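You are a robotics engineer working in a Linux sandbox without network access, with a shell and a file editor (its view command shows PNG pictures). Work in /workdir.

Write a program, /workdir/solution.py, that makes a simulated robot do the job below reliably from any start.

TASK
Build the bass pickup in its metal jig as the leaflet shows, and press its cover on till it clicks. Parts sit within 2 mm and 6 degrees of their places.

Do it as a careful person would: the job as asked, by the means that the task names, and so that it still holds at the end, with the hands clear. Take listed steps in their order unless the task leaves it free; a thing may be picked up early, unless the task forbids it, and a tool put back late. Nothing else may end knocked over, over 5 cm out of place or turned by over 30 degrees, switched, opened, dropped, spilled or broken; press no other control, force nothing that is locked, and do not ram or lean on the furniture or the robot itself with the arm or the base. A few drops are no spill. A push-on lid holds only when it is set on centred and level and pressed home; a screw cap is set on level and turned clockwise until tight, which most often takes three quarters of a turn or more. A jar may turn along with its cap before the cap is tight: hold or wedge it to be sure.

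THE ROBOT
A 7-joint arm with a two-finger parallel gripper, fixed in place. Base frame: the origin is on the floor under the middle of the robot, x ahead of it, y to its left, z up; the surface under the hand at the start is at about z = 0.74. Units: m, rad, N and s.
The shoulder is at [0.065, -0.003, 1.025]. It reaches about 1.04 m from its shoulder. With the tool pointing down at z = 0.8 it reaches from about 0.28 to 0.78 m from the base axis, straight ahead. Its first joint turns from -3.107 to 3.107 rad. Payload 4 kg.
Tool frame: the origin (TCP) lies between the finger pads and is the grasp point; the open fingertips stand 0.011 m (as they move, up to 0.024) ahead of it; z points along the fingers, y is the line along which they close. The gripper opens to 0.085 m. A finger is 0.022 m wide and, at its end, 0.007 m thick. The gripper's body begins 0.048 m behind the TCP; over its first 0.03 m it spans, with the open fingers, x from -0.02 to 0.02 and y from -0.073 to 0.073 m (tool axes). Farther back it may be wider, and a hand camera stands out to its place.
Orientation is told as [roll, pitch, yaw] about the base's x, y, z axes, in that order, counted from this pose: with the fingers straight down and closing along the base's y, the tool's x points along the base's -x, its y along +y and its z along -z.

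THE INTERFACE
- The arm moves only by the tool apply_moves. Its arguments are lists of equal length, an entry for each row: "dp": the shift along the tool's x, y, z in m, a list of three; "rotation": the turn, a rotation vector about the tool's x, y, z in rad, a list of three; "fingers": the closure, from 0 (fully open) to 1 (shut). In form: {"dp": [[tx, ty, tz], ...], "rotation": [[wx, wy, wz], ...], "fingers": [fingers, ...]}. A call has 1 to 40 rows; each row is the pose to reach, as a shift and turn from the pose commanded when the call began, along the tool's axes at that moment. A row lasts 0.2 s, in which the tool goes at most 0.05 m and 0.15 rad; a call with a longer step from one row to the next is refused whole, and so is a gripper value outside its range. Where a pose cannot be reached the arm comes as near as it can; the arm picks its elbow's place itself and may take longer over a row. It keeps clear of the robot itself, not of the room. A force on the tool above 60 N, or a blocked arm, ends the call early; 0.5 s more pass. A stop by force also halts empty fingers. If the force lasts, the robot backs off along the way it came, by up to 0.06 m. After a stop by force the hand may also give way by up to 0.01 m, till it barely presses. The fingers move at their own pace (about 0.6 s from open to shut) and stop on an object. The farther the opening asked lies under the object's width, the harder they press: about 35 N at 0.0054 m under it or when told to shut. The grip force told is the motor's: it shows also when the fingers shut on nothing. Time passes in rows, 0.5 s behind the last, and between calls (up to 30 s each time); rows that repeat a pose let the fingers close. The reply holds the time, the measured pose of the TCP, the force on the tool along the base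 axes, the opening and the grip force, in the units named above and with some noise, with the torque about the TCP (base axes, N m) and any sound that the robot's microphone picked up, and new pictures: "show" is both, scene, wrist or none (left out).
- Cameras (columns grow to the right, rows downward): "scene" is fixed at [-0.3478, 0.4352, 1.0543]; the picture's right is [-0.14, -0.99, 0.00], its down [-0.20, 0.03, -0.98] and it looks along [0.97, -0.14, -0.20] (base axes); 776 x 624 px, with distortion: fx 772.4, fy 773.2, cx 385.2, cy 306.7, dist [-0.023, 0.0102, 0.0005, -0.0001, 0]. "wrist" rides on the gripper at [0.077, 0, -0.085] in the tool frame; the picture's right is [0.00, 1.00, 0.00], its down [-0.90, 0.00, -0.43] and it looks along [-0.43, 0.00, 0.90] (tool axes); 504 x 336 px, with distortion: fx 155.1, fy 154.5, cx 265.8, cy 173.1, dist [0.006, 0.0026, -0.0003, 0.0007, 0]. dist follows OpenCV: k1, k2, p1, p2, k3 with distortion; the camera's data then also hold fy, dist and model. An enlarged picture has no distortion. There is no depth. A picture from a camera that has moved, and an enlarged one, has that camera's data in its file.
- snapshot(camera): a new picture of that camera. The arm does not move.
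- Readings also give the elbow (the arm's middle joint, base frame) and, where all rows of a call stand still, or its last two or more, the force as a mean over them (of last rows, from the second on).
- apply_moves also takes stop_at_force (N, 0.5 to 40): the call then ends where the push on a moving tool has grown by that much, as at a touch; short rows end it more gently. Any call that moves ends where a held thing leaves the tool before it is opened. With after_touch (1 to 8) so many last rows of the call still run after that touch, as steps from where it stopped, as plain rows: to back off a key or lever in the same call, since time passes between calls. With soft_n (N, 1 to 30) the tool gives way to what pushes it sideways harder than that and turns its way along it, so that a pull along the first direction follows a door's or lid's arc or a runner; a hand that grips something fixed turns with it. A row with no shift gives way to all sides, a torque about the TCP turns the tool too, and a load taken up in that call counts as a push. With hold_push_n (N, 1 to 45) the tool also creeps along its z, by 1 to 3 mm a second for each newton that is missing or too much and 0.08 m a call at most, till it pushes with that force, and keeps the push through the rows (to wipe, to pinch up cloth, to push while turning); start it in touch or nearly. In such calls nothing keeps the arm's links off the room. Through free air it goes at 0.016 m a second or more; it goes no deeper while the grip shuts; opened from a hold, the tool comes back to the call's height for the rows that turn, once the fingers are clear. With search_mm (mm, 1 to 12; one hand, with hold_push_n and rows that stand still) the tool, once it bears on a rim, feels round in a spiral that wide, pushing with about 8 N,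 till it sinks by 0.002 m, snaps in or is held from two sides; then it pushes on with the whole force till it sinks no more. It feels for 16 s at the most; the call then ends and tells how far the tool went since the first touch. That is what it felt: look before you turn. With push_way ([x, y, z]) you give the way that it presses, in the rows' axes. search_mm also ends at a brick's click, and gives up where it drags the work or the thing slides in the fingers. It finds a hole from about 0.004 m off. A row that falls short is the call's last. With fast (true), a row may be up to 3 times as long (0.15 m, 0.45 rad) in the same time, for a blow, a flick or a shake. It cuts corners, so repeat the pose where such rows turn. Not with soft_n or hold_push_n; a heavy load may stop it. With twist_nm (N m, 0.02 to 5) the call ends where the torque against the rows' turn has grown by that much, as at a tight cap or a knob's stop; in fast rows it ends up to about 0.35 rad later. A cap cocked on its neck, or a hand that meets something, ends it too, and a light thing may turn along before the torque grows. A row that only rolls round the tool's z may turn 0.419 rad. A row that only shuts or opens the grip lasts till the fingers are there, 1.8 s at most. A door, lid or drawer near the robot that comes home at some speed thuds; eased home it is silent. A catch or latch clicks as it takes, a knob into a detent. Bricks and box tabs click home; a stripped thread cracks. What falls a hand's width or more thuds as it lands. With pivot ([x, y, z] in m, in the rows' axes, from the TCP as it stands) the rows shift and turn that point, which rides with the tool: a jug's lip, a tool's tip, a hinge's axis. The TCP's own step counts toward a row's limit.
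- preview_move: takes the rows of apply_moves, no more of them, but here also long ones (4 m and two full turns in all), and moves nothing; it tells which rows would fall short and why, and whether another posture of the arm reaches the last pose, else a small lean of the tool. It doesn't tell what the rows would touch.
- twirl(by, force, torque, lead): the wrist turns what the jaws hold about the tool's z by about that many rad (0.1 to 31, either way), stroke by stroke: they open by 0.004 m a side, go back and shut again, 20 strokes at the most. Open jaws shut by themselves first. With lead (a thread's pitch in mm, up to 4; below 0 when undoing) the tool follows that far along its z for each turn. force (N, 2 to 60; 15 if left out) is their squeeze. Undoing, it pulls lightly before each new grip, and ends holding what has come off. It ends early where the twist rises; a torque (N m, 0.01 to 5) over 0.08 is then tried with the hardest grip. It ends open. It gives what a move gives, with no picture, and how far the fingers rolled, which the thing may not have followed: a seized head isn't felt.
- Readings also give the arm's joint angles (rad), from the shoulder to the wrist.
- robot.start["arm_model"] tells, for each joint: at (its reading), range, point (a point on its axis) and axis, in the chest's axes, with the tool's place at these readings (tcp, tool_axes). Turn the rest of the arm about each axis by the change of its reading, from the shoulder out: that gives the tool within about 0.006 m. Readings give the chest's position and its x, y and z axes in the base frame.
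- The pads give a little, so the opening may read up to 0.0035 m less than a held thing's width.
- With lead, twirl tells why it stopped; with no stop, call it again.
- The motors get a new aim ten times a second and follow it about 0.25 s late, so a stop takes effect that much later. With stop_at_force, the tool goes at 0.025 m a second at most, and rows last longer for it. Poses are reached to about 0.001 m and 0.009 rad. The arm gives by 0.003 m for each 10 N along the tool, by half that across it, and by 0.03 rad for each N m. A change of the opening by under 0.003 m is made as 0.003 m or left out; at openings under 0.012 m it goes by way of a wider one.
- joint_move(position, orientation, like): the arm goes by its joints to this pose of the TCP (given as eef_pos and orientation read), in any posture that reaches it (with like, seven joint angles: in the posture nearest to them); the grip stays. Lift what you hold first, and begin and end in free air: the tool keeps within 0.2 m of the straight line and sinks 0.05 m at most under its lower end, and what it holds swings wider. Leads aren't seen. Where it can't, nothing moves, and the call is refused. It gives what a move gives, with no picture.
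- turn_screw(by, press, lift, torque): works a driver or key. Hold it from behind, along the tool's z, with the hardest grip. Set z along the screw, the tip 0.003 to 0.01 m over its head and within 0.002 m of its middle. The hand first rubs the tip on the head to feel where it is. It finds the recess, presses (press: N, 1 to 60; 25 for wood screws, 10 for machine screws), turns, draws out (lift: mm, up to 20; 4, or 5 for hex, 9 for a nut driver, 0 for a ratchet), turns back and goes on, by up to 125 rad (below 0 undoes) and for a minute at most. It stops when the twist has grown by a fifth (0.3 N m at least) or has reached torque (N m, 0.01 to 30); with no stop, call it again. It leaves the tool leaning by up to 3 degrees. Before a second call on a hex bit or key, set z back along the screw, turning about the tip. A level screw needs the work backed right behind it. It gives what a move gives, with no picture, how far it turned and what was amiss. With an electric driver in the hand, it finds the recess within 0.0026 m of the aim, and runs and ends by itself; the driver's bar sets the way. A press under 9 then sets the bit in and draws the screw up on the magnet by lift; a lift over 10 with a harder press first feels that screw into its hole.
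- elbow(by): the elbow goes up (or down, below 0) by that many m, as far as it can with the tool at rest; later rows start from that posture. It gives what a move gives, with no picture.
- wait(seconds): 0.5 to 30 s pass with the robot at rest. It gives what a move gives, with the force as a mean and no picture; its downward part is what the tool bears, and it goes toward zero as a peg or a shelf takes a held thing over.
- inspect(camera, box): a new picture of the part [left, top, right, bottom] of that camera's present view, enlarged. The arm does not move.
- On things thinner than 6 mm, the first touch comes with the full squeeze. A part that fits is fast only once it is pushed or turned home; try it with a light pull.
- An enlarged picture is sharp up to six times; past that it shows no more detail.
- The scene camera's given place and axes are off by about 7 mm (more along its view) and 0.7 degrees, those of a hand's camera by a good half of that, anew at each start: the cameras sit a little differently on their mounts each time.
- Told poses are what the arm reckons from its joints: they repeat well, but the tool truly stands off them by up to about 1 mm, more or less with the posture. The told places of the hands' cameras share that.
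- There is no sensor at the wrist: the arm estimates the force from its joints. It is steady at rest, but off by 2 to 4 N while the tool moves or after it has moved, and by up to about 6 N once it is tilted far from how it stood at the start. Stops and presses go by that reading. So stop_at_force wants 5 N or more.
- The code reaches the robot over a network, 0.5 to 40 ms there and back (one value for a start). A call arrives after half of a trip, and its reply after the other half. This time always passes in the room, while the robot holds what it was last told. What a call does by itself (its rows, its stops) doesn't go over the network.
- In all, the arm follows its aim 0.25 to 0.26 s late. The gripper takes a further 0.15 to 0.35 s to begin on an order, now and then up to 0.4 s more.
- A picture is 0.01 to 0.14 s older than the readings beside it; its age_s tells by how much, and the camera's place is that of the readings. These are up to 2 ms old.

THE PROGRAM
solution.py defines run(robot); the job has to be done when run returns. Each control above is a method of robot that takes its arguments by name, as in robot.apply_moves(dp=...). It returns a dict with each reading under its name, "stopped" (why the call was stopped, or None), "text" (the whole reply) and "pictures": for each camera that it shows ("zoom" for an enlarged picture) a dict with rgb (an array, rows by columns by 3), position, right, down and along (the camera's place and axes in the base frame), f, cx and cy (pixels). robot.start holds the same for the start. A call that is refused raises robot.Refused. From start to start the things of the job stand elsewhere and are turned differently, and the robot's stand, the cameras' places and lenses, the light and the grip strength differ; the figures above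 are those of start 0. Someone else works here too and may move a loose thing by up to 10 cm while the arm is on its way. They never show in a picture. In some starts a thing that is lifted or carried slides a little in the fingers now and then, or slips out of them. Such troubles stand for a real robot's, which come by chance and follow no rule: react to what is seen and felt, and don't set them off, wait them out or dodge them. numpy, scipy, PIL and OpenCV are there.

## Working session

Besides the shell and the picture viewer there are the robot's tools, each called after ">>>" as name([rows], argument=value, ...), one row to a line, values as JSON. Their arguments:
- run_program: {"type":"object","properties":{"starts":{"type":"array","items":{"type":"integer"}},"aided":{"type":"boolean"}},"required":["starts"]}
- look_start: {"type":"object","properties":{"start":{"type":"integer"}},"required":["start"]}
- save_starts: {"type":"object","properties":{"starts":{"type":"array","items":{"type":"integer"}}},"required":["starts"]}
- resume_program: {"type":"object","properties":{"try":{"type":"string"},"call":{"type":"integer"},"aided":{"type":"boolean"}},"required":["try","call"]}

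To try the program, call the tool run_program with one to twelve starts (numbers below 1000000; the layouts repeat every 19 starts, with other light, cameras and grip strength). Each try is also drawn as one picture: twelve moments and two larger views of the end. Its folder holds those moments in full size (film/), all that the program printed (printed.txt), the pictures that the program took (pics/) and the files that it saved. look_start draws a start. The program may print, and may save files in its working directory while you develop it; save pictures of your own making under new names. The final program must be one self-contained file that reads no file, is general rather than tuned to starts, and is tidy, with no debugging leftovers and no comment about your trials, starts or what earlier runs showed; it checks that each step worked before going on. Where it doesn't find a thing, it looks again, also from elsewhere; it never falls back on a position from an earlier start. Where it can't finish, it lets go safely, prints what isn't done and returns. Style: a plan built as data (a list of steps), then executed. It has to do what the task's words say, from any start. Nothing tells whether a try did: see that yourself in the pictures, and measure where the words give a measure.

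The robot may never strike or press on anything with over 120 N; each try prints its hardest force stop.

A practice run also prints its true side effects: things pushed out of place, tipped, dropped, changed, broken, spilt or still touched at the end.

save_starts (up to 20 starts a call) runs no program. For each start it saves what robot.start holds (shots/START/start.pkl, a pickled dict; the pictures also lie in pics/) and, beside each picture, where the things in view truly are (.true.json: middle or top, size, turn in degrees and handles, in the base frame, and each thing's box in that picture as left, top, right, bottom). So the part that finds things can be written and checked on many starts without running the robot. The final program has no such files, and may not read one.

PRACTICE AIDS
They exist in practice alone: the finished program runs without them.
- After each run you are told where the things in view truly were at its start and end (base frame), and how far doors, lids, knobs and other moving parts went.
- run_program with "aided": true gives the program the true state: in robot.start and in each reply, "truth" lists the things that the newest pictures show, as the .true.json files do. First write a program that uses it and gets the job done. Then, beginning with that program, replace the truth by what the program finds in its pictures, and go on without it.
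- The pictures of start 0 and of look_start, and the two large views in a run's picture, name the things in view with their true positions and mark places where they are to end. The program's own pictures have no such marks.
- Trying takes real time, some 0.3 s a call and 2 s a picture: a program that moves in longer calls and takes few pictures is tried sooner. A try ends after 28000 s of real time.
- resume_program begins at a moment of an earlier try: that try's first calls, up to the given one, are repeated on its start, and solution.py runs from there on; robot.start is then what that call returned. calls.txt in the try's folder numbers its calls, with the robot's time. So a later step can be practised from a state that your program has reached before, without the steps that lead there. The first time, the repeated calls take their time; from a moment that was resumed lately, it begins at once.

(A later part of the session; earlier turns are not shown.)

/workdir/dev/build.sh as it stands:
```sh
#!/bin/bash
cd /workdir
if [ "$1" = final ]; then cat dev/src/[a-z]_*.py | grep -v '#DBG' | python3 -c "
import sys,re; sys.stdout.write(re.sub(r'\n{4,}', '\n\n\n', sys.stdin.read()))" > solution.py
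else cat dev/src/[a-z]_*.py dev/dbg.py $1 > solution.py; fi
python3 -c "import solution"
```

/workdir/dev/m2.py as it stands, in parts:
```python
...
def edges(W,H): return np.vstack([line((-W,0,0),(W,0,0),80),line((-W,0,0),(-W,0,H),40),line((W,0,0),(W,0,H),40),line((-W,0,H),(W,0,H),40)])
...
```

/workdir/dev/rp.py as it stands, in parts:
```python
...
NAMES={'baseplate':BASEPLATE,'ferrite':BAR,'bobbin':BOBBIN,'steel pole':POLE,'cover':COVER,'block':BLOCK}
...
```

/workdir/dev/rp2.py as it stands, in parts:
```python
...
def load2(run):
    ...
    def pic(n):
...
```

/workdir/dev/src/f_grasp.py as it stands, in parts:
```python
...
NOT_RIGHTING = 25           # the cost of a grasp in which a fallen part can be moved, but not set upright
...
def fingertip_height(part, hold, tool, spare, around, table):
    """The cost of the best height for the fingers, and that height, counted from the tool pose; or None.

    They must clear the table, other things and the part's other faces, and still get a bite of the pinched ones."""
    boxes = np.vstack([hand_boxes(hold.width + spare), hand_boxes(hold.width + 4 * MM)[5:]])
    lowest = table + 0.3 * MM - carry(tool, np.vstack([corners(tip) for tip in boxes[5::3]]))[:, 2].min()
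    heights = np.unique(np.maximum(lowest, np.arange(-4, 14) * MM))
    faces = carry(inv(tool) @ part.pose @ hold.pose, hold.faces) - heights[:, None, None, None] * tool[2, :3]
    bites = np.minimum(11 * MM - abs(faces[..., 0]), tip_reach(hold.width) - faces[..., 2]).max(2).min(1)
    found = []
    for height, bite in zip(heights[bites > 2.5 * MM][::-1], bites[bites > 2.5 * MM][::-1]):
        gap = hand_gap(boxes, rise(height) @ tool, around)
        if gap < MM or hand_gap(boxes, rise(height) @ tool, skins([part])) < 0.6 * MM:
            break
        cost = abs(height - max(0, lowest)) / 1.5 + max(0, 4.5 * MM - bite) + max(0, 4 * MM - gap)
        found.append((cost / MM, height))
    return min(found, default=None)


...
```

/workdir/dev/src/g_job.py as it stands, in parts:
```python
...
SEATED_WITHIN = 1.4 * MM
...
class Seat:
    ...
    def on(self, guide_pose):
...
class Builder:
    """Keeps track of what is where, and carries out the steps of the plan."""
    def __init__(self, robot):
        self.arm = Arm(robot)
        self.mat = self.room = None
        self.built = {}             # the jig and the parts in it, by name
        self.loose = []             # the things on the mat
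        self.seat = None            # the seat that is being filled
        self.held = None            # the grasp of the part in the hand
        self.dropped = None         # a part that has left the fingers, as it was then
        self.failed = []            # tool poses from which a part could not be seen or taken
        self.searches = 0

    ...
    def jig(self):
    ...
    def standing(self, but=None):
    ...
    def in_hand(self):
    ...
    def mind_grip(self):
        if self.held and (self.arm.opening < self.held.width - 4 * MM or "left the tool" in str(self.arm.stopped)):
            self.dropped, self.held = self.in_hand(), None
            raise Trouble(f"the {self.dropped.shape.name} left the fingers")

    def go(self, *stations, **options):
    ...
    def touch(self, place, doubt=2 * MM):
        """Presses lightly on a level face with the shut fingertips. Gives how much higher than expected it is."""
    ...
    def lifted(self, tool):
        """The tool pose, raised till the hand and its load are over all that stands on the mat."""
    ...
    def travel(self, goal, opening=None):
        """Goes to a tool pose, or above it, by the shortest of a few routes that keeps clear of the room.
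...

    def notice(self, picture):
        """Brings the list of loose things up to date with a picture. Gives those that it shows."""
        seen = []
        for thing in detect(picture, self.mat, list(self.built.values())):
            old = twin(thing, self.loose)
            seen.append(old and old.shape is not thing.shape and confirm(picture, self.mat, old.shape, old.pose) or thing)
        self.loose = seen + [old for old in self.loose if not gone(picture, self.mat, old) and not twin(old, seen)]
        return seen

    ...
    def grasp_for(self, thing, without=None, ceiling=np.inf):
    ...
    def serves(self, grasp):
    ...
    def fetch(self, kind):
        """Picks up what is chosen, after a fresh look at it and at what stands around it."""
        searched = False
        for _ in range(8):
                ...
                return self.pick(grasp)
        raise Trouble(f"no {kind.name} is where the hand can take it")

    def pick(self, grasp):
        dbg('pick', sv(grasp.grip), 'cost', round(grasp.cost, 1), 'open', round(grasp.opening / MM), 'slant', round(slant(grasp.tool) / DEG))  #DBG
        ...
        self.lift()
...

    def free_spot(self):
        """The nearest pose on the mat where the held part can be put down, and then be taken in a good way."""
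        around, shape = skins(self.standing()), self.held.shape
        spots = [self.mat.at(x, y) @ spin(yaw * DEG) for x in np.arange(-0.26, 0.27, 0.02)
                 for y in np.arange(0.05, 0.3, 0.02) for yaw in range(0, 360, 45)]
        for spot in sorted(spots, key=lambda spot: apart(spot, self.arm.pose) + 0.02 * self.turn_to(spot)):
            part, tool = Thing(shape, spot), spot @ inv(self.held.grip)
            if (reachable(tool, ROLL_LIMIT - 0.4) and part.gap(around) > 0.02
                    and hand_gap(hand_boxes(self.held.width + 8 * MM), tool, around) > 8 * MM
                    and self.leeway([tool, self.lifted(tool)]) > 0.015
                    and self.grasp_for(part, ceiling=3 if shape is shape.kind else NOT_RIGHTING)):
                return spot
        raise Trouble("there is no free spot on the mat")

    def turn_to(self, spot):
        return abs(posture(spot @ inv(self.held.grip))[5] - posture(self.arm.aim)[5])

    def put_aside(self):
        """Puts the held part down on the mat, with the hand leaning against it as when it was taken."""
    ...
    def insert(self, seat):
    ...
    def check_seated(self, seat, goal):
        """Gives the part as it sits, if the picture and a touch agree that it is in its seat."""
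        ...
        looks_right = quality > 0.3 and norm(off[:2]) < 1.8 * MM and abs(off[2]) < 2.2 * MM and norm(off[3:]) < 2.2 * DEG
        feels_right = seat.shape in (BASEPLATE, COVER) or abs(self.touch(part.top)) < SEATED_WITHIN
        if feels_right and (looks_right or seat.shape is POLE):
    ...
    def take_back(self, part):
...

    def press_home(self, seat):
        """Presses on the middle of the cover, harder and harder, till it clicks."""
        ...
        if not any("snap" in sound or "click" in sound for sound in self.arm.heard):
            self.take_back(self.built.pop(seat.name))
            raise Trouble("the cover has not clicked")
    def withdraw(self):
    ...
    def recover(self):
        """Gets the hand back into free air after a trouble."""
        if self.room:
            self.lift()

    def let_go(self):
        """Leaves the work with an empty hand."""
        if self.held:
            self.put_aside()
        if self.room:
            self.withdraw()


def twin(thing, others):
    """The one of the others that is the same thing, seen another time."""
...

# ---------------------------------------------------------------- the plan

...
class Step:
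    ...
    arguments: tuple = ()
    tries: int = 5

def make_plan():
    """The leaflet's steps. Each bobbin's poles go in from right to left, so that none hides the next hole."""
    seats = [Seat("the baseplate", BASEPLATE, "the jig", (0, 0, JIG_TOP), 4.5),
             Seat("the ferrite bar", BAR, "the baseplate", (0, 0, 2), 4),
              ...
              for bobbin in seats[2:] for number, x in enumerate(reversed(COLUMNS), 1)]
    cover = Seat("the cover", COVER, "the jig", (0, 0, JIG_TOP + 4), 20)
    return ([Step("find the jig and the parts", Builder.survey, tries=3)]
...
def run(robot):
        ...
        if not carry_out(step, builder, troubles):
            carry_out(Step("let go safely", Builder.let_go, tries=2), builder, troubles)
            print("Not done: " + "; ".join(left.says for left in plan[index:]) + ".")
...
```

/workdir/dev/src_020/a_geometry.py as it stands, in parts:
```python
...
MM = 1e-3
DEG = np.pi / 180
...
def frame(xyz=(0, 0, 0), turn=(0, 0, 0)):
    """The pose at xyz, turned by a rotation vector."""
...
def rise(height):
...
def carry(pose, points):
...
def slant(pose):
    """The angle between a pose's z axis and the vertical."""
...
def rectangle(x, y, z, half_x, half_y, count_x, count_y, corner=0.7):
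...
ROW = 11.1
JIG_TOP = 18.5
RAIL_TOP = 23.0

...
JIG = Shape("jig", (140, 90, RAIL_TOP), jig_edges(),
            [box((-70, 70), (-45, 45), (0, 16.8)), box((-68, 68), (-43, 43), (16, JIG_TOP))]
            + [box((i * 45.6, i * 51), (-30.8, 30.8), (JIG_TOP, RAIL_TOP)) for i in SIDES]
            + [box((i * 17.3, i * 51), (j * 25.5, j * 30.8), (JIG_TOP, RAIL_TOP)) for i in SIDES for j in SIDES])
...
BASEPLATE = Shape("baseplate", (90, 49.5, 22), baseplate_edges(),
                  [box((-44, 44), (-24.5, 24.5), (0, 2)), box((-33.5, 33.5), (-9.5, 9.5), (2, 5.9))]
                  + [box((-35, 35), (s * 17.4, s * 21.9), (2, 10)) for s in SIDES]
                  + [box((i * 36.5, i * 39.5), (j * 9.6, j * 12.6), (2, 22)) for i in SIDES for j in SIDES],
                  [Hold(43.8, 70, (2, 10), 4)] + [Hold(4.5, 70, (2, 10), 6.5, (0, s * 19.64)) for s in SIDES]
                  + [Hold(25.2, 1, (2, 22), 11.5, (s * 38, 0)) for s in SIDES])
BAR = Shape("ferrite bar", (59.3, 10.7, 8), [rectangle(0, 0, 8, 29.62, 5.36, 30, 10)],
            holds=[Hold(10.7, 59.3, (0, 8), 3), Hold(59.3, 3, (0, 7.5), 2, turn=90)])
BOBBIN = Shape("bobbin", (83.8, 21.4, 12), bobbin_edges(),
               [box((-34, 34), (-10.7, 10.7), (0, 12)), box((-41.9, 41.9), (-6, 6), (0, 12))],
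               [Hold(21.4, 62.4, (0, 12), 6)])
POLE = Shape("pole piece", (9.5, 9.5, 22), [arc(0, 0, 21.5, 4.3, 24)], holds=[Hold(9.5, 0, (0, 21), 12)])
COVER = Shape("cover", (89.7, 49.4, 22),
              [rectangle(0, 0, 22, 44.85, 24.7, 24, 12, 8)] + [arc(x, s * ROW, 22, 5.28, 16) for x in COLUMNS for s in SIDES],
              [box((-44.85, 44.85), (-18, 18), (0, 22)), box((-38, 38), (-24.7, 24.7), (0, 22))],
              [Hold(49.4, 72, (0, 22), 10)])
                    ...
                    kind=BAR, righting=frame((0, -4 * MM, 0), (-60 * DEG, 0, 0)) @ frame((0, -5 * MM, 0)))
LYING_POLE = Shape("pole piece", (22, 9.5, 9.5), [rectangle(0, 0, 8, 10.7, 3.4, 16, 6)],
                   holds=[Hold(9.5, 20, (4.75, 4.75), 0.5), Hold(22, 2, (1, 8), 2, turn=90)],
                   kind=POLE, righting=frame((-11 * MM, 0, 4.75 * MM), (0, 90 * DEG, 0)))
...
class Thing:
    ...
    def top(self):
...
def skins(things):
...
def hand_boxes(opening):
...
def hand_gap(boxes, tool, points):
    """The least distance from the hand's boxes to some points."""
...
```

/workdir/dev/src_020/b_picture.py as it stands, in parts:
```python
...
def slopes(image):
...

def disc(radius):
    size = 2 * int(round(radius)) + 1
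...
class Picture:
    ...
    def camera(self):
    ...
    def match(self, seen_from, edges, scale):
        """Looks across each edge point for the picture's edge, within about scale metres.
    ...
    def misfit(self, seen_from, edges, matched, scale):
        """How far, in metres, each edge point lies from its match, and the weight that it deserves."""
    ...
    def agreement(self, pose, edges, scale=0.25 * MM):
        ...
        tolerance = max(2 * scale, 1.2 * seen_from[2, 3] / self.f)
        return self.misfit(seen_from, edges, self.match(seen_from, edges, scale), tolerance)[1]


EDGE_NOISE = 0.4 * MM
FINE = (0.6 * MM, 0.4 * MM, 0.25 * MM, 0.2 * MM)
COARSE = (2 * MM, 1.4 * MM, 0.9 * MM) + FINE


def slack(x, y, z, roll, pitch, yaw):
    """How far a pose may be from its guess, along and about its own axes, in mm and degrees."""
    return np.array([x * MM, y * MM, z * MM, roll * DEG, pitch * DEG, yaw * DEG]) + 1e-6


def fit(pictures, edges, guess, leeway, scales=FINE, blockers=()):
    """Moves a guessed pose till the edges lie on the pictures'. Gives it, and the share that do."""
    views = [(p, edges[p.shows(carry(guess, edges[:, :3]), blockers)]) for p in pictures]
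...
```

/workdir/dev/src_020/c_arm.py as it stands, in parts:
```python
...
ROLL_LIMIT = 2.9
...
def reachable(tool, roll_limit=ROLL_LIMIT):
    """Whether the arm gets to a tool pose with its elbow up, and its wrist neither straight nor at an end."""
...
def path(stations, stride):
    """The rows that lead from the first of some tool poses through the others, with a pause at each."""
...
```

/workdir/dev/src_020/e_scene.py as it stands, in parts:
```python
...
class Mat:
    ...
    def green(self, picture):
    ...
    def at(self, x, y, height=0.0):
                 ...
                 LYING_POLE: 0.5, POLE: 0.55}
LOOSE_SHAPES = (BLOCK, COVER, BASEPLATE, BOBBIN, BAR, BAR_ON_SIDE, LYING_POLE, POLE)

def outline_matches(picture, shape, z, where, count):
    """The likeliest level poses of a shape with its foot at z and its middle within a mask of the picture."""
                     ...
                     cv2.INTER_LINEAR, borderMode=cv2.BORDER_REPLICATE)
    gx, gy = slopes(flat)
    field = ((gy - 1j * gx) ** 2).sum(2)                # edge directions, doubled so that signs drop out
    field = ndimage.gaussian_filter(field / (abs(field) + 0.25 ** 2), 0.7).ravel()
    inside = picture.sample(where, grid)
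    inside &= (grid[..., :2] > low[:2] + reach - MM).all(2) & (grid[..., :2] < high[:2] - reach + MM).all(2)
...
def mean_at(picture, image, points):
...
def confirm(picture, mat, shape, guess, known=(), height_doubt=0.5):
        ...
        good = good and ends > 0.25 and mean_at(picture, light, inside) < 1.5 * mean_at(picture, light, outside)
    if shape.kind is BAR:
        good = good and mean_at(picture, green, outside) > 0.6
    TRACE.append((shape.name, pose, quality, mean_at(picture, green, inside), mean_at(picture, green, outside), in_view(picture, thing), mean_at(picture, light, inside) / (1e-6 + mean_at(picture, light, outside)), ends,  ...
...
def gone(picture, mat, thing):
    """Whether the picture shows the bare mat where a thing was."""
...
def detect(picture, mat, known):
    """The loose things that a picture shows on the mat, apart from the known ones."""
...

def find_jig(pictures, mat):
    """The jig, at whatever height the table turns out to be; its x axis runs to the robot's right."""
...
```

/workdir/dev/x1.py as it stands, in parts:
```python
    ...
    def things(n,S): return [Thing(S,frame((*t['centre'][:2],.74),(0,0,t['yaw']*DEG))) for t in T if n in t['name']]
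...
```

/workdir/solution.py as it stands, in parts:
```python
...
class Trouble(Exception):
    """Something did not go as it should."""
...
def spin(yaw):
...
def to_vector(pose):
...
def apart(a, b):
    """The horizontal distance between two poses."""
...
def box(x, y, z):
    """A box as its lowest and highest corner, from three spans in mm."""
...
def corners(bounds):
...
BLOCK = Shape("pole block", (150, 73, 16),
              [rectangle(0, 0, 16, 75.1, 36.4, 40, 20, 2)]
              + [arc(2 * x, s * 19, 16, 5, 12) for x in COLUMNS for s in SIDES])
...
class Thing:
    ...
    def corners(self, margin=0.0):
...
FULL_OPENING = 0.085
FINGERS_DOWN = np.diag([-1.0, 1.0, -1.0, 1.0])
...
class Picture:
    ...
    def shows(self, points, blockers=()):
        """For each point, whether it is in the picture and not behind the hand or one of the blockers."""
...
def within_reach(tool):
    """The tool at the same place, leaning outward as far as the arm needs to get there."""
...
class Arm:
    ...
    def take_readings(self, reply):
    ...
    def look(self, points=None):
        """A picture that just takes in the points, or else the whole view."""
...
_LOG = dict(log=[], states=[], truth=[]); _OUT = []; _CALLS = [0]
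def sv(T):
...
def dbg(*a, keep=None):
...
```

View /workdir/v/a.png

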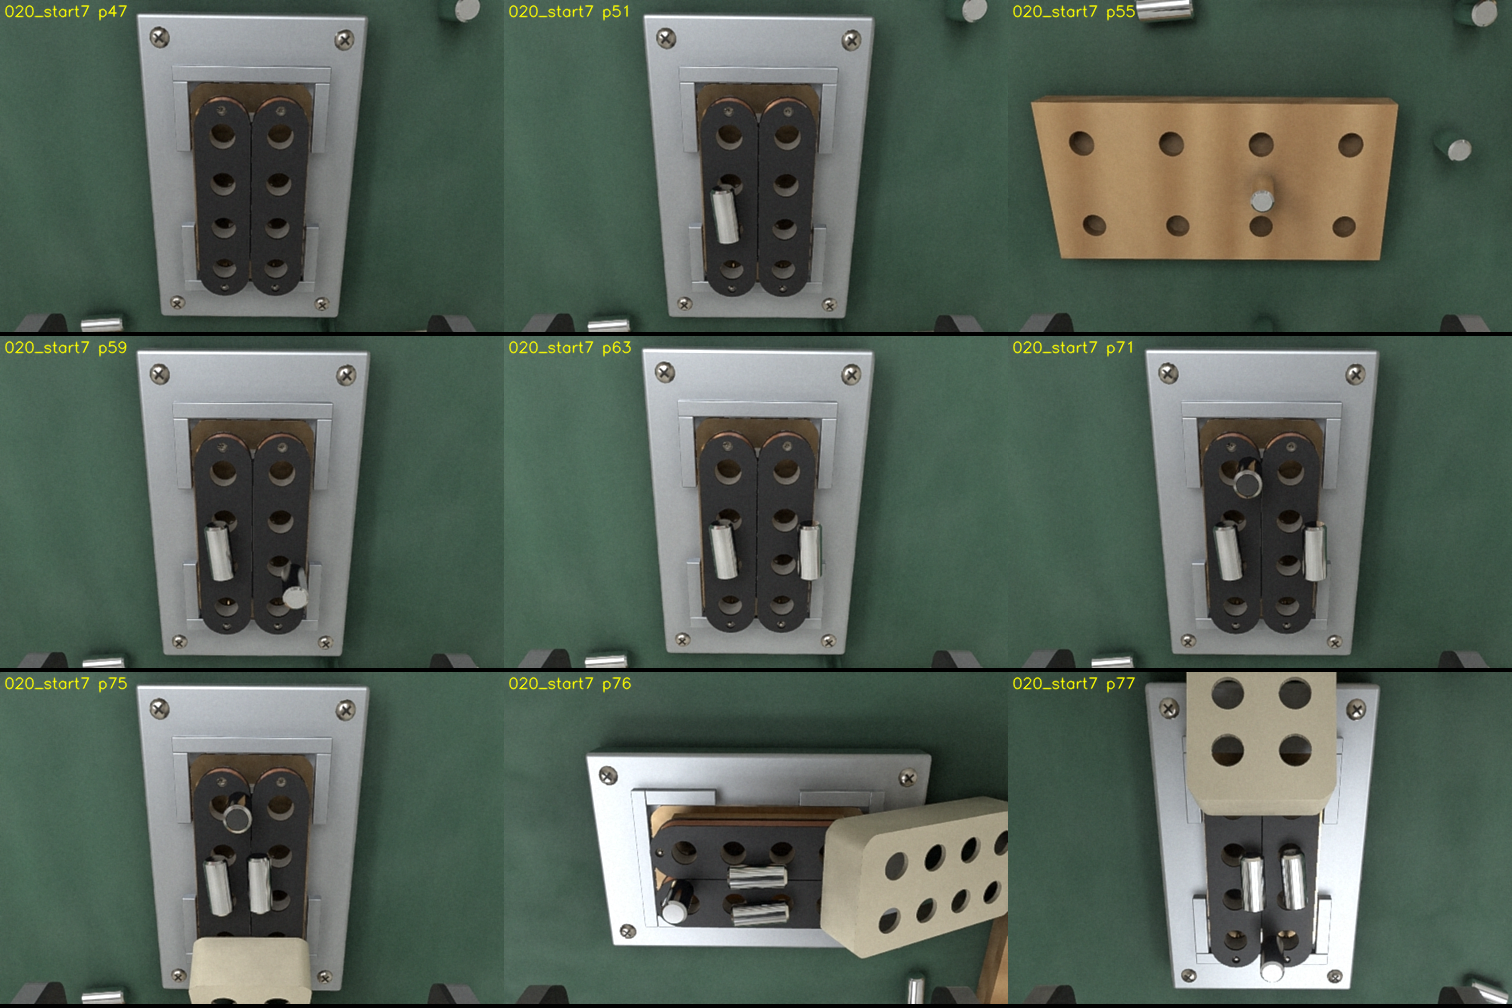

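```bash
cd /workdir; cat > /tmp/e.py <<'E'
import sys; sys.path.insert(0,'dev'); from ed import *
sub('b_picture.py',
'''def disc(radius):''','''def edge_field(tones, blur):
    """The direction of the edge at each pixel, as a complex number whose angle is doubled so that signs drop out."""
    gx, gy = slopes(tones)
    field = ((gy - 1j * gx) ** 2).sum(2)
    return ndimage.gaussian_filter(field / (abs(field) + 0.25 ** 2), blur)


def disc(radius):''',
'''        return self.misfit(seen_from, edges, self.match(seen_from, edges, scale), tolerance)[1]
''','''        return self.misfit(seen_from, edges, self.match(seen_from, edges, scale), tolerance)[1]

    @functools.cached_property
    def field(self):
        return np.pad(edge_field(self.tones, 1.5), 1)

    def support(self, poses, edges):
        """For many poses at once, roughly how well a thing's edges are borne out."""
        seen_from = inv(self.camera) @ poses
        here, ahead = (self.pixels(points @ seen_from[:, :3, :3].transpose(0, 2, 1) + seen_from[:, None, :3, 3])
                       for points in (edges[:, :3], edges[:, :3] + MM * edges[:, 3:]))
        ways = ((ahead - here) @ [1, 1j]) ** 2
        pixels = np.rint(np.clip(here, -1, self.size)).astype(int) + 1
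        return (self.field[pixels[..., 1], pixels[..., 0]] * ways.conj() / (abs(ways) + 1e-9)).real.mean(1)
''')
sub('e_scene.py',
'''    gx, gy = slopes(flat)
    field = ((gy - 1j * gx) ** 2).sum(2)                # edge directions, doubled so that signs drop out
    field = ndimage.gaussian_filter(field / (abs(field) + 0.25 ** 2), 0.7).ravel()
''','''    field = edge_field(flat, 0.7).ravel()
''',
'''    if shape.kind is BAR:
''','''    if shape is LYING_POLE:
        good = good and ends > 0.25 and mean_at(picture, light, inside) > 1.2 * mean_at(picture, light, outside)
    if shape.kind is BAR or shape is LYING_POLE:
''',
'''def find_jig(''','''def along_sight(pictures, picture, shape, guess):
    """A level guess from one picture, slid along the line of sight and tilted till it suits all the pictures best."""
    centre, eye = guess @ rise(shape.outline[0, 2]), picture.camera[:3, 3]
    sight = (eye - centre[:3, 3]) / (eye - centre[:3, 3])[2]
    slides = np.array([frame(sight * height) for height in np.arange(-22, 23, 1.5) * MM])
    rolls, pitches = (np.arange(-32, 33, 8) * DEG if size > 0.02 else [0] for size in shape.size[1::-1])
    tilts = np.array([frame(turn=(roll, pitch, 0)) for roll in rolls for pitch in pitches])
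    poses = (slides[:, None] @ centre @ tilts @ inv(centre) @ guess).reshape(-1, 4, 4)
    scores = sum(p.support(poses, shape.edges[::len(shape.edges) // 60 + 1]) for p in pictures)
    return scores.max(), poses[scores.argmax()]


def find_anywhere(pictures, mat, kind, known):
    """The parts of a kind that several pictures agree on, wherever they rest and however they lean; the clearest first."""
    found = []
    for shape in (shape for shape in LOOSE_SHAPES if shape.kind is kind):
        guesses = [along_sight(pictures, picture, shape, guess) for picture in pictures for height in (0.012, 0.036)
                   for guess in outline_matches(picture, shape, mat.z + height, ~mat.green(picture), 30 if kind is POLE else 6)]
        leeway = slack(2, 2, 3, 6 * (shape.size[1] > 0.02), 6 * (shape is not POLE), 4)
        tried = []
        for score, guess in sorted(guesses, key=lambda pair: -pair[0]):
            if len(tried) < 40 and all(norm(guess[:3, 3] - other[:3, 3]) > 3 * MM for other in tried):
                tried.append(guess)
                pose, quality = fit(pictures, shape.edges, guess, leeway, COARSE[1:] if kind is not POLE else FINE, known)
                found.append((quality, score / len(pictures), Thing(shape, pose)))
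    return sorted(found, key=lambda f: -f[0])


def find_jig(''')
E
python3 /tmp/e.py; dev/build.sh; cat > dev/r1.py <<'E'
from rp2 import *
import builtins; P=builtins.print
SH={(s.name,s is not s.kind):s for s in LOOSE_SHAPES+(JIG,)}
def scene(D,n):
    L=D['log'][n-1]; known=[Thing(SH[a,b],p) for a,b,p in L['things']]
    tr=next((tr for c,tr in D['truth'] if c>=L['call']),[]); tr=tr['things'] if isinstance(tr,dict) else tr
    return known,tr
if __name__=='__main__':
  run=sys.argv[1]; D,pic,mat,jig,over=load2(run); kind={'p':POLE,'c':COVER,'b':BAR,'o':BOBBIN,'a':BASEPLATE}[sys.argv[2]]
  for n in map(int,sys.argv[3].split(',')):
    ps=[pic(n+i) for i in range(3)]; known,tr=scene(D,n+2); t0=time.time()
    F=find_anywhere(ps,mat,kind,known); P('==',run,n,round(time.time()-t0,1))
    shown=[]
    for q,s,t in F:
        mid=carry(t.pose,(0,0,t.shape.size[2]/2))
        gap=min([o.gap(skins([t])) for o in known]+[skins([t])[:,2].min()-mat.z]); topgap=min(o.gap([t.top[:3,3]]) for o in known)
        if topgap<1.5*MM and kind is POLE or gap>4*MM or mid[2]<mat.z or any(norm(mid-m)<.004 and sh is t.shape for m,sh in shown): continue
        shown.append((mid,t.shape))
        d=min(((mid-x['centre'],x['tilt']) for x in tr if NAMES.get(next((k for k in NAMES if k in x['name']),0)) is kind),key=lambda a:norm(a[0]))
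        P('  ','L' if t.shape is not kind else 'U',f'q{q:.2f} s{s:.2f} z{(t.pose[2,3]-mat.z)/MM:.0f} tilt{slant(t.pose)/DEG:.0f} gap{gap/MM:.0f}',(d[0]/MM).round(0) if norm(d[0])<.012 else '-',d[1] if norm(d[0])<.012 else '')
        if len(shown)>=int(sys.argv[4]): break
E
python3 dev/r1.py 020_start4 p 41,45,53,69 7 & python3 dev/r1.py 020_start7 p 71 7 > /tmp/o; python3 dev/r1.py 020_start7 c 75 3 >>/tmp/o; wait; cat /tmp/o
```

```text
== 020_start4 41 3.6
   U q0.77 s0.21 z3 tilt0 gap-10 - 
   L q0.52 s0.33 z15 tilt0 gap-2 - 
   L q0.48 s0.28 z16 tilt0 gap-1 - 
   L q0.45 s0.33 z33 tilt6 gap-1 - 
   L q0.42 s0.33 z39 tilt3 gap-2 - 
   U q0.40 s0.23 z13 tilt0 gap-10 - 
   L q0.35 s0.30 z33 tilt1 gap-5 - 
== 020_start4 45 3.6
   U q0.91 s0.23 z21 tilt0 gap-2 - 
   U q0.84 s0.22 z15 tilt0 gap-8 - 
   L q0.63 s0.32 z14 tilt1 gap-3 - 
   L q0.55 s0.33 z15 tilt1 gap-2 - 
   U q0.53 s0.49 z23 tilt0 gap-2 [ 1. -1. -1.] 0
   U q0.41 s0.32 z16 tilt0 gap-7 - 
   L q0.40 s0.34 z32 tilt0 gap-1 - 
== 020_start4 53 3.8
   U q0.83 s0.24 z15 tilt0 gap1 - 
   U q0.59 s0.70 z16 tilt0 gap-1 [-0.  0. -1.] 0
   L q0.45 s0.38 z9 tilt1 gap-8 - 
   U q0.45 s0.49 z-2 tilt0 gap-7 - 
   L q0.44 s0.38 z9 tilt1 gap-7 - 
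   U q0.43 s0.48 z-2 tilt0 gap-8 - 
   U q0.41 s0.51 z-2 tilt0 gap-8 - 
== 020_start4 69 2.6
   U q0.87 s0.19 z6 tilt0 gap-10 - 
   U q0.58 s0.37 z20 tilt0 gap1 [0. 1. 1.] 0
   L q0.58 s0.31 z16 tilt0 gap-1 - 
   L q0.57 s0.64 z-1 tilt0 gap-1 [-0. -1. -2.] 90
   L q0.55 s0.63 z40 tilt1 gap-1 [ 1. -0. -2.] 90
   U q0.52 s0.48 z23 tilt0 gap-2 [ 1. -1. -0.] 0
   L q0.48 s0.46 z34 tilt25 gap-6 [-0.  3. -8.] 90
== 020_start7 71 3.9
   U q0.61 s0.47 z41 tilt0 gap1 [ 0. -1. -1.] 0
   L q0.58 s0.57 z40 tilt1 gap-0 [ 1. -1. -2.] 90
   L q0.54 s0.65 z42 tilt5 gap0 [ 0. -0. -0.] 90
   L q0.51 s0.31 z0 tilt1 gap-0 [ 1.  0. -1.] 90
   L q0.50 s0.39 z34 tilt1 gap-5 [ 4. -3. -8.] 90
   L q0.47 s0.44 z35 tilt31 gap-6 [-2.  2. -8.] 90
   L q0.47 s0.53 z40 tilt35 gap-5 [-3.  2. -4.] 90
== 020_start7 75 6.2
   U q0.48 s0.18 z-3 tilt0 gap-8 - 
   U q0.45 s0.22 z7 tilt21 gap-8 - 
   U q0.42 s0.11 z-7 tilt10 gap-12 - 
```

```bash
cd /workdir; cat > /tmp/e.py <<'E'
import sys; sys.path.insert(0,'dev'); from ed import *
sub('a_geometry.py','[rectangle(0, 0, 8, 10.7, 3.4, 16, 6)]','[rectangle(0, 0, 7, 10.7, 3.6, 16, 8)]',
'JIG_TOP = 18.5\n','JIG_TOP = 17.9\n')
sub('g_job.py','(0, 0, JIG_TOP), 4.5)','(0, 0, JIG_TOP + 0.6), 4.5)','JIG_TOP + 4)','JIG_TOP + 4.6)')
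sub('b_picture.py',
'''roughly how well a thing's edges are borne out."""''','''roughly how well a thing's edges are borne out, and the share of them in the picture."""''',
'''        return (self.field[pixels[..., 1], pixels[..., 0]] * ways.conj() / (abs(ways) + 1e-9)).real.mean(1)
''','''        field = self.field[pixels[..., 1], pixels[..., 0]]
        return np.array([(field * ways.conj() / (abs(ways) + 1e-9)).real, field != 0]).mean(2)
''')
cut('e_scene.py','def along_sight(','def find_jig(','''def along_sight(picture, shape, guess):
    """The poses that look much like a level one in this picture: nearer or farther, and leaning."""
    centre, eye = guess @ rise(shape.outline[0, 2]), picture.camera[:3, 3]
    sight = (eye - centre[:3, 3]) / (eye - centre[:3, 3])[2]
    slides = np.array([frame(sight * height) for height in np.arange(-22, 23, 1.5) * MM])
    rolls, pitches = (np.arange(-32, 33, 8) * DEG if size > 0.02 else [0] for size in shape.size[1::-1])
    tilts = np.array([frame(turn=(roll, pitch, 0)) for roll in rolls for pitch in pitches])
    return (slides[:, None] @ centre @ tilts @ inv(centre) @ guess).reshape(-1, 4, 4)


def joint_support(pictures, shape, poses):
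    support, views = sum(p.support(poses, shape.edges[::len(shape.edges) // 60 + 1]) for p in pictures)
    return support / np.maximum(views, 2)


def perched(thing, mat, others):
    """Whether a thing rests on one of the others. The cover is hollow, and a pole may stick in a hole."""
    points = skins([thing])
    over_mat = points[:, 2].min() - mat.z
    gap = min(other.gap(points) for other in others)
    sunk = thing.shape is COVER or thing.shape is POLE and min(other.gap([thing.top[:3, 3]]) for other in others) > 6 * MM
    return over_mat > -2.5 * MM and (over_mat > 3 * MM or slant(thing.pose) > 6 * DEG) and gap < 2.5 * MM and (sunk or gap > -2.5 * MM)


def find_perched(pictures, mat, kind, known):
    """The parts of a kind that several pictures agree on, resting on the known things; the clearest first."""
    rated = []
    for shape in (shape for shape in LOOSE_SHAPES if shape.kind is kind):
        for picture, height in itertools.product(pictures, (0.012, 0.036)):
            for guess in outline_matches(picture, shape, mat.z + height, ~mat.green(picture), 40 if kind is POLE else 6):
                poses = along_sight(picture, shape, guess)
                scores = joint_support(pictures, shape, poses)
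                rated += [(scores[i], Thing(shape, poses[i])) for i in np.argsort(-scores)[:8] if scores[i] > LEAST_SUPPORT]
    found = []
    for score, thing in sorted(rated, key=lambda pair: -pair[0]):
        if not twin(thing, known + [other for _, other in found]) and perched(thing, mat, known):
            leeway = slack(1.5, 1.5, 1.5, *(5 * (thing.shape.size[1::-1] > 0.02)), 4)
            thing.pose, q = fit(pictures, thing.shape.edges, thing.pose, leeway, FINE if kind is POLE else COARSE, known)
            found.append(((score, q), thing))
    return found


def twin(thing, others):
    """The one of the others that is the same thing, seen another time."""
    return next((other for other in others if other.shape.kind is thing.shape.kind
                 and min(other.gap([thing.middle]), thing.gap([other.middle])) < 3 * MM), None)


''')
cut('g_job.py','def twin(','# ---------------------------------------------------------------- the plan','')
sub('e_scene.py','LOOSE_SHAPES = ','LEAST_SUPPORT = 0.25\nLOOSE_SHAPES = ')
E
python3 /tmp/e.py; dev/build.sh; cat > dev/r1.py <<'E'
from rp2 import *
import builtins; P=builtins.print
SH={(s.name,s is not s.kind):s for s in LOOSE_SHAPES+(JIG,)}
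def scene(D,n,dz=0):
    L=D['log'][n-1]; known=[Thing(SH[a,b],rise(dz)@p) for a,b,p in L['things']]
    tr=next((tr for c,tr in D['truth'] if c>=L['call']),[]); tr=tr['things'] if isinstance(tr,dict) else tr
    return known,tr
if __name__=='__main__':
  run=sys.argv[1]; D,pic,mat,jig,over=load2(run); kind={'p':POLE,'c':COVER,'b':BAR,'o':BOBBIN,'a':BASEPLATE}[sys.argv[2]]
  dz=.0006*(run<'021'); mat.z+=dz
  for n in map(int,sys.argv[3].split(',')):
    ps=[pic(n+i) for i in range(3)]; known,tr=scene(D,n+2,dz); t0=time.time()
    F=find_perched(ps,mat,kind,known); o=f'{run} {n} {time.time()-t0:.0f}s '
    for (s,q),t in F[:int(sys.argv[4])]:
        mid=carry(t.pose,(0,0,t.shape.size[2]/2))
        d=min(((mid-x['centre'],x['tilt']) for x in tr if NAMES.get(next((k for k in NAMES if k in x['name']),0)) is kind),key=lambda a:norm(a[0]))
        o+=f" | {'L' if t.shape is not kind else 'U'} s{s:.2f} q{q:.2f} z{(t.pose[2,3]-mat.z)/MM:.0f} t{slant(t.pose)/DEG:.0f} "+(f'{np.round(d[0]/MM).astype(int)}' if norm(d[0])<.012 else 'X')
    P(o)
E
python3 dev/r1.py 020_start4 p 41,45,53,57,61,65,69 5 & python3 dev/r1.py 020_start7 p 43,51,55,59,63,71 4 > /tmp/o; python3 dev/r1.py 020_start7 c 75 3 >>/tmp/o; wait; cat /tmp/o
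```

```text
020_start4 41 6s  | U s0.48 q0.41 z15 t0 X | L s0.38 q0.42 z14 t5 X | U s0.37 q0.92 z23 t0 X | U s0.36 q0.84 z11 t0 X | U s0.32 q0.44 z39 t0 X
020_start4 45 6s  | U s0.50 q0.50 z22 t0 [ 0 -1 -1] | U s0.45 q0.40 z14 t0 X | L s0.39 q0.42 z14 t5 X | U s0.37 q0.38 z15 t0 X | U s0.35 q0.86 z16 t0 X
020_start4 53 4s  | U s0.68 q0.55 z16 t0 [0 0 0] | U s0.35 q0.77 z11 t0 X | U s0.34 q0.31 z11 t0 X | U s0.34 q0.30 z11 t0 X | U s0.29 q0.30 z14 t0 X
020_start4 57 6s  | L s0.55 q0.45 z40 t0 [ 1 -1 -1] | U s0.49 q0.40 z14 t0 X | U s0.48 q0.51 z22 t0 [ 1 -1 -1] | U s0.38 q0.39 z15 t0 X | U s0.37 q0.85 z13 t0 X
020_start4 61 6s  | L s0.60 q0.49 z39 t8 [ 0 -1 -2] | U s0.57 q0.54 z20 t0 [0 1 2] | U s0.52 q0.53 z23 t0 [ 1 -1  0] | U s0.49 q0.40 z14 t0 X | U s0.38 q0.91 z23 t0 X
020_start4 65 2s  | L s0.35 q0.46 z16 t2 X | L s0.30 q0.46 z17 t10 X | L s0.29 q0.36 z11 t6 X | L s0.28 q0.36 z16 t1 X | L s0.27 q0.33 z10 t4 X
020_start4 69 4s  | L s0.55 q0.53 z40 t2 [ 1  0 -1] | L s0.55 q0.45 z41 t4 [ 0 -1 -1] | U s0.54 q0.57 z20 t0 [0 1 1] | U s0.49 q0.40 z15 t0 X | U s0.48 q0.51 z23 t0 [ 1 -1  0]
020_start7 43 6s  | L s0.40 q0.47 z16 t0 X | U s0.36 q0.70 z21 t0 X | L s0.32 q0.38 z34 t0 X | L s0.31 q0.74 z16 t1 X
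020_start7 51 6s  | L s0.66 q0.59 z41 t3 [ 0  0 -1] | L s0.38 q0.46 z15 t1 X | U s0.35 q0.71 z21 t0 X | L s0.32 q0.70 z16 t1 X
020_start7 55 5s  | U s0.69 q0.59 z15 t0 [-1  0 -2] | U s0.35 q0.86 z17 t0 X | U s0.35 q0.59 z22 t0 X | U s0.31 q0.43 z11 t0 X
020_start7 59 5s  | L s0.63 q0.53 z42 t5 [ 0 -1  0] | U s0.54 q0.53 z41 t0 [0 0 0] | L s0.38 q0.41 z14 t5 X | L s0.32 q0.70 z15 t2 X
020_start7 63 6s  | L s0.64 q0.50 z42 t4 [0 0 0] | L s0.56 q0.60 z41 t4 [ 1 -1 -1] | L s0.32 q0.37 z15 t1 X | U s0.32 q0.38 z24 t0 X
020_start7 71 5s  | L s0.65 q0.61 z40 t3 [ 0  0 -1] | U s0.60 q0.63 z41 t0 [ 0 -1 -1] | L s0.56 q0.54 z42 t3 [1 0 1] | L s0.33 q0.60 z15 t0 X
020_start7 75 3s 
```

```bash
cd /workdir; cat > /tmp/e.py <<'E'
import sys; sys.path.insert(0,'dev'); from ed import *
cut('e_scene.py','def perched(','def twin(','''def perched(thing, mat, others):
    """Whether a thing rests on one of the others. The cover is hollow, and a pole may stick in a hole."""
    points = skins([thing])
    over_mat = points[:, 2].min() - mat.z
    gaps = np.array([other.gap(points) for other in others])
    solid = [thing.shape is not COVER and not (thing.shape is POLE and other.shape is not JIG) for other in others]
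    stands_out = thing.shape is not POLE or min(other.gap([thing.top[:3, 3]]) for other in others) > 6 * MM
    return ((over_mat > 3 * MM or slant(thing.pose) > 6 * DEG) and stands_out
            and gaps.min() < 2.5 * MM and gaps[solid].min(initial=over_mat) > -2.5 * MM)


def find_perched(pictures, mat, kind, known):
    """The part of a kind, if any, that several pictures agree on as resting on one of the known things."""
    rated = []
    for shape in (shape for shape in LOOSE_SHAPES if shape.kind is kind):
        for picture, height in itertools.product(pictures, (0.012, 0.036)):
            for guess in outline_matches(picture, shape, mat.z + height, ~mat.green(picture), 40 if kind is POLE else 6):
                poses = along_sight(picture, shape, guess)
                scores = joint_support(pictures, shape, poses)
                rated += [(scores[i], Thing(shape, poses[i])) for i in np.argsort(-scores)[:8]]
    seen = []
    for score, thing in sorted(rated, key=lambda pair: -pair[0]):
        if score < LEAST_SUPPORT[kind]:
            break
        if not twin(thing, known + seen):
            leeway = slack(1.5, 1.5, 1.5, *(5 * (thing.shape.size[1::-1] > 0.02)), 4)
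            thing.pose, quality = fit(pictures, thing.shape.edges, thing.pose, leeway, FINE if kind is POLE else COARSE, known)
            dbg('  cand', thing.shape.size[2], round(score, 2), round(quality, 2), sv(thing.pose), perched(thing, mat, known))  #DBG
            if perched(thing, mat, known):
                return thing
            if abs(thing.pose[2, 3] - mat.z) < 3 * MM:
                seen.append(thing)
    return None


''')
sub('e_scene.py','LEAST_SUPPORT = 0.25\n','LEAST_SUPPORT = {POLE: 0.43, BAR: 0.45, BOBBIN: 0.35, BASEPLATE: 0.25, COVER: 0.35}\n')
sub('f_grasp.py','zip(heights[bites > 2.5 * MM][::-1], bites[bites > 2.5 * MM][::-1])','zip(heights[bites > 1.5 * MM][::-1], bites[bites > 1.5 * MM][::-1])',
'max(0, 4.5 * MM - bite) +','max(0, 4.5 * MM - bite) + 8 * max(0, 2.5 * MM - bite) +')
sub('g_job.py',
'''        self.dropped = None         # a part that has left the fingers, as it was then
''','''        self.dropped = None         # a part that has just left the fingers, as it was then
        self.astray = []            # parts that are to be looked for, each where it may have come to rest
''',
'''            self.dropped, self.held = self.in_hand(), None
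''','''            self.dropped, self.held = self.in_hand(), None
            self.astray.append(self.dropped)
''',
'''    def notice(self, picture):
        """Brings the list of loose things up to date with a picture. Gives those that it shows."""
        seen = []
        for thing in detect(picture, self.mat, list(self.built.values())):''',
'''    def views_around(self, place):
        """Pictures of a place and its surroundings from up to three sides."""
        x, y, _ = carry(inv(self.mat.pose), place)
        side = self.mat.half_width - 0.12
        above = self.mat.at(np.clip(x, -side, side), np.clip(y, 0, 0.25), 0.155)
        area, pictures = carry(self.mat.at(x, y, 0.015), corners(box((-85, 85), (-85, 85), (0, 0)))), []
        for yaw in (0, -90, -180, -45, -135, 45, -225):
            tool = within_reach(above @ spin(yaw * DEG) @ frame((0.02, 0, 0)) @ FINGERS_DOWN)
            if len(pictures) < 3 and self.leeway([tool]) > 0.01:
                self.travel(tool, FULL_OPENING)
                pictures.append(self.arm.look(area))
                _LOG['log'][-1].update(tag='around', things=[(t.shape.name, t.shape is not t.shape.kind, t.pose) for t in self.standing()])  #DBG
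        return pictures

    def notice(self, picture, known=()):
        """Brings the list of loose things up to date with a picture. Gives those that it shows."""
        seen = []
        for thing in detect(picture, self.mat, [*self.built.values(), *known]):''',
'''    def pick(self, grasp):''','''    def retrieve(self, lost):
        """Looks where a part went astray. If it has come to rest on something, it is picked up at once."""
        pictures = self.views_around(lost.pose[:3, 3])
        self.loose = [thing for thing in self.loose if thing.shape is BLOCK or not any(gone(p, self.mat, thing) for p in pictures)]
        part = find_perched(pictures, self.mat, lost.shape.kind, self.standing())
        dbg('retrieve', lost.shape.name, sv(lost.pose), part and sv(part.pose))  #DBG
        for picture in pictures:
            self.notice(picture, [part] if part else [])
        if part and sum(apart(tool, part.pose) < 0.015 for tool in self.failed) < 3:
            grasp = self.grasp_for(part)
            if grasp:
                self.astray.append(part)
                self.pick(grasp)
                self.astray.clear()

    def pick(self, grasp):''',
'''        raise Trouble(f"no {kind.name} is where the hand can take it")''',
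'''        self.astray = [Thing(kind, thing.pose) for thing in self.standing() if thing.shape in (JIG, BLOCK, COVER)]
        raise Trouble(f"no {kind.name} is where the hand can take it")''')
cut('g_job.py','        feels_right = ','    def press_home(','''        if (looks_right or seat.shape is POLE) and (seat.shape in (BASEPLATE, COVER) or abs(self.touch(part.top)) < SEATED_WITHIN):
            self.astray.clear()
            return Thing(seat.shape, part.pose @ frame((*off[:2], 0), (0, 0, off[5])))
        self.astray = [part]
        raise Trouble(f"{seat.name} is not in its seat")

    def get_good_grip(self, seat):
        """Gets a part for the seat into the hand, by way of the mat if the first grasp does not serve."""
        for _ in range(8):
            if self.held and self.held.shape is seat.shape and self.serves(self.held):
                return
            self.put_aside()
            if self.astray:
                self.retrieve(self.astray.pop())
            else:
                self.fetch(seat.shape)
        raise Trouble(f"the hand gets no good grip on {seat.name}")

    def set_in(self, seat):
        self.seat, goal = seat, seat.on(self.built[seat.guide].pose)
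        dropped, self.dropped = self.dropped, None
        if not (dropped and apart(dropped.pose, goal) < 4 * MM):
            self.get_good_grip(seat)
            goal = self.insert(seat)
        self.built[seat.name] = self.check_seated(seat, goal)

''')
sub('g_job.py','self.take_back(self.built.pop(seat.name))','self.astray = [self.built.pop(seat.name)]','tries: int = 5','tries: int = 8')
E
python3 /tmp/e.py; cat > dev/x_chaos.py <<'E'

# ---- practice only: lets parts go on purpose while they are carried
_go = Builder.go; _ST = dict(rng=None, done={})
def _chaos_go(self, *stations, **options):
    arm = self.arm
    if self.held and not options and self.seat:
        if _ST['rng'] is None: _ST['rng'] = np.random.default_rng(int(abs(self.jig.pose[0, 3]) * 1e8))
        rng = _ST['rng']; rows = path([arm.aim, *stations], 0.025)
        to_jig = apart(rows[-1] @ self.held.grip, self.jig.pose) < 0.04
        if self.seat.name not in _ST['done'] and to_jig and 4 < len(rows) < 30:
            _ST['done'][self.seat.name] = 1
            if rng.random() < (_CHAOS[0] if self.held.shape is POLE else _CHAOS[1]):
                near = [i for i, r in enumerate(rows) if apart(r @ self.held.grip, self.jig.pose) < 0.12]
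                k = int(rng.choice(near if rng.random() < _CHAOS[2] else range(len(rows)))); k = max(0, k - 2)
                rows = (rows + [rows[-1]] * 4)[:k + 4]
                moves = np.array([to_vector(inv(arm.aim) @ r) for r in rows]); w = 1 - min(.085, self.held.width + .008) / .085
                arm.take_readings(arm.robot.apply_moves(dp=moves[:, :3].tolist(), rotation=moves[:, 3:].tolist(), fingers=[1] * k + [w] * 4))
                arm.aim = arm.pose; arm.stopped = 'left the tool'; arm.asked = 0
                dbg('CHAOS', self.seat.name, sv(inv(self.jig.pose) @ self.in_hand().pose)); self.mind_grip()
    _go(self, *stations, **options)
Builder.go = _chaos_go
_CHAOS = (0.3, 0.7, 0.75)
E
dev/build.sh dev/x_chaos.py; grep -n "def mind_grip" -A6 solution.py
```

```text
1111:    def mind_grip(self):
1112-        if self.held and (self.arm.opening < self.held.width - 4 * MM or "left the tool" in str(self.arm.stopped)):
1113-            self.dropped, self.held = self.in_hand(), None
1114-            self.astray.append(self.dropped)
1115-            raise Trouble(f"the {self.dropped.shape.name} left the fingers")
1116-
1117-    def go(self, *stations, **options):
```

```bash
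cd /workdir; cat > /tmp/e.py <<'E'
import sys; sys.path.insert(0,'dev'); from ed import *
cut('g_job.py','    def free_spot(','    def turn_to(','''    def free_spot(self):
        """The nearest pose on the mat where the held part can be put down and, if possible, be taken in a good way."""
        around, shape, free = skins(self.standing()), self.held.shape, []
        spots = [self.mat.at(x, y) @ spin(yaw * DEG) for x in np.arange(-0.26, 0.27, 0.02)
                 for y in np.arange(0.05, 0.3, 0.02) for yaw in range(0, 360, 45)]
        for spot in sorted(spots, key=lambda spot: apart(spot, self.arm.pose) + 0.02 * self.turn_to(spot)):
            part, tool = Thing(shape, spot), spot @ inv(self.held.grip)
            if (reachable(tool, ROLL_LIMIT - 0.4) and part.gap(around) > 0.02
                    and hand_gap(hand_boxes(self.held.width + 8 * MM), tool, around) > 8 * MM
                    and self.leeway([tool, self.lifted(tool)]) > 0.015):
                if self.grasp_for(part, ceiling=3 if shape is shape.kind else NOT_RIGHTING):
                    return spot
                free.append(spot)
        if not free:
            raise Trouble("there is no free spot on the mat")
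        return free[0]

''')
sub('g_job.py','''        if self.held:
            self.put_aside()
        if self.room:
            self.withdraw()''','''        if self.room:
            self.put_aside()
            self.withdraw()''','Builder.let_go, tries=2','Builder.let_go, tries=3')
E
python3 /tmp/e.py; dev/build.sh dev/x_chaos.py
```

```text
(no output)
```

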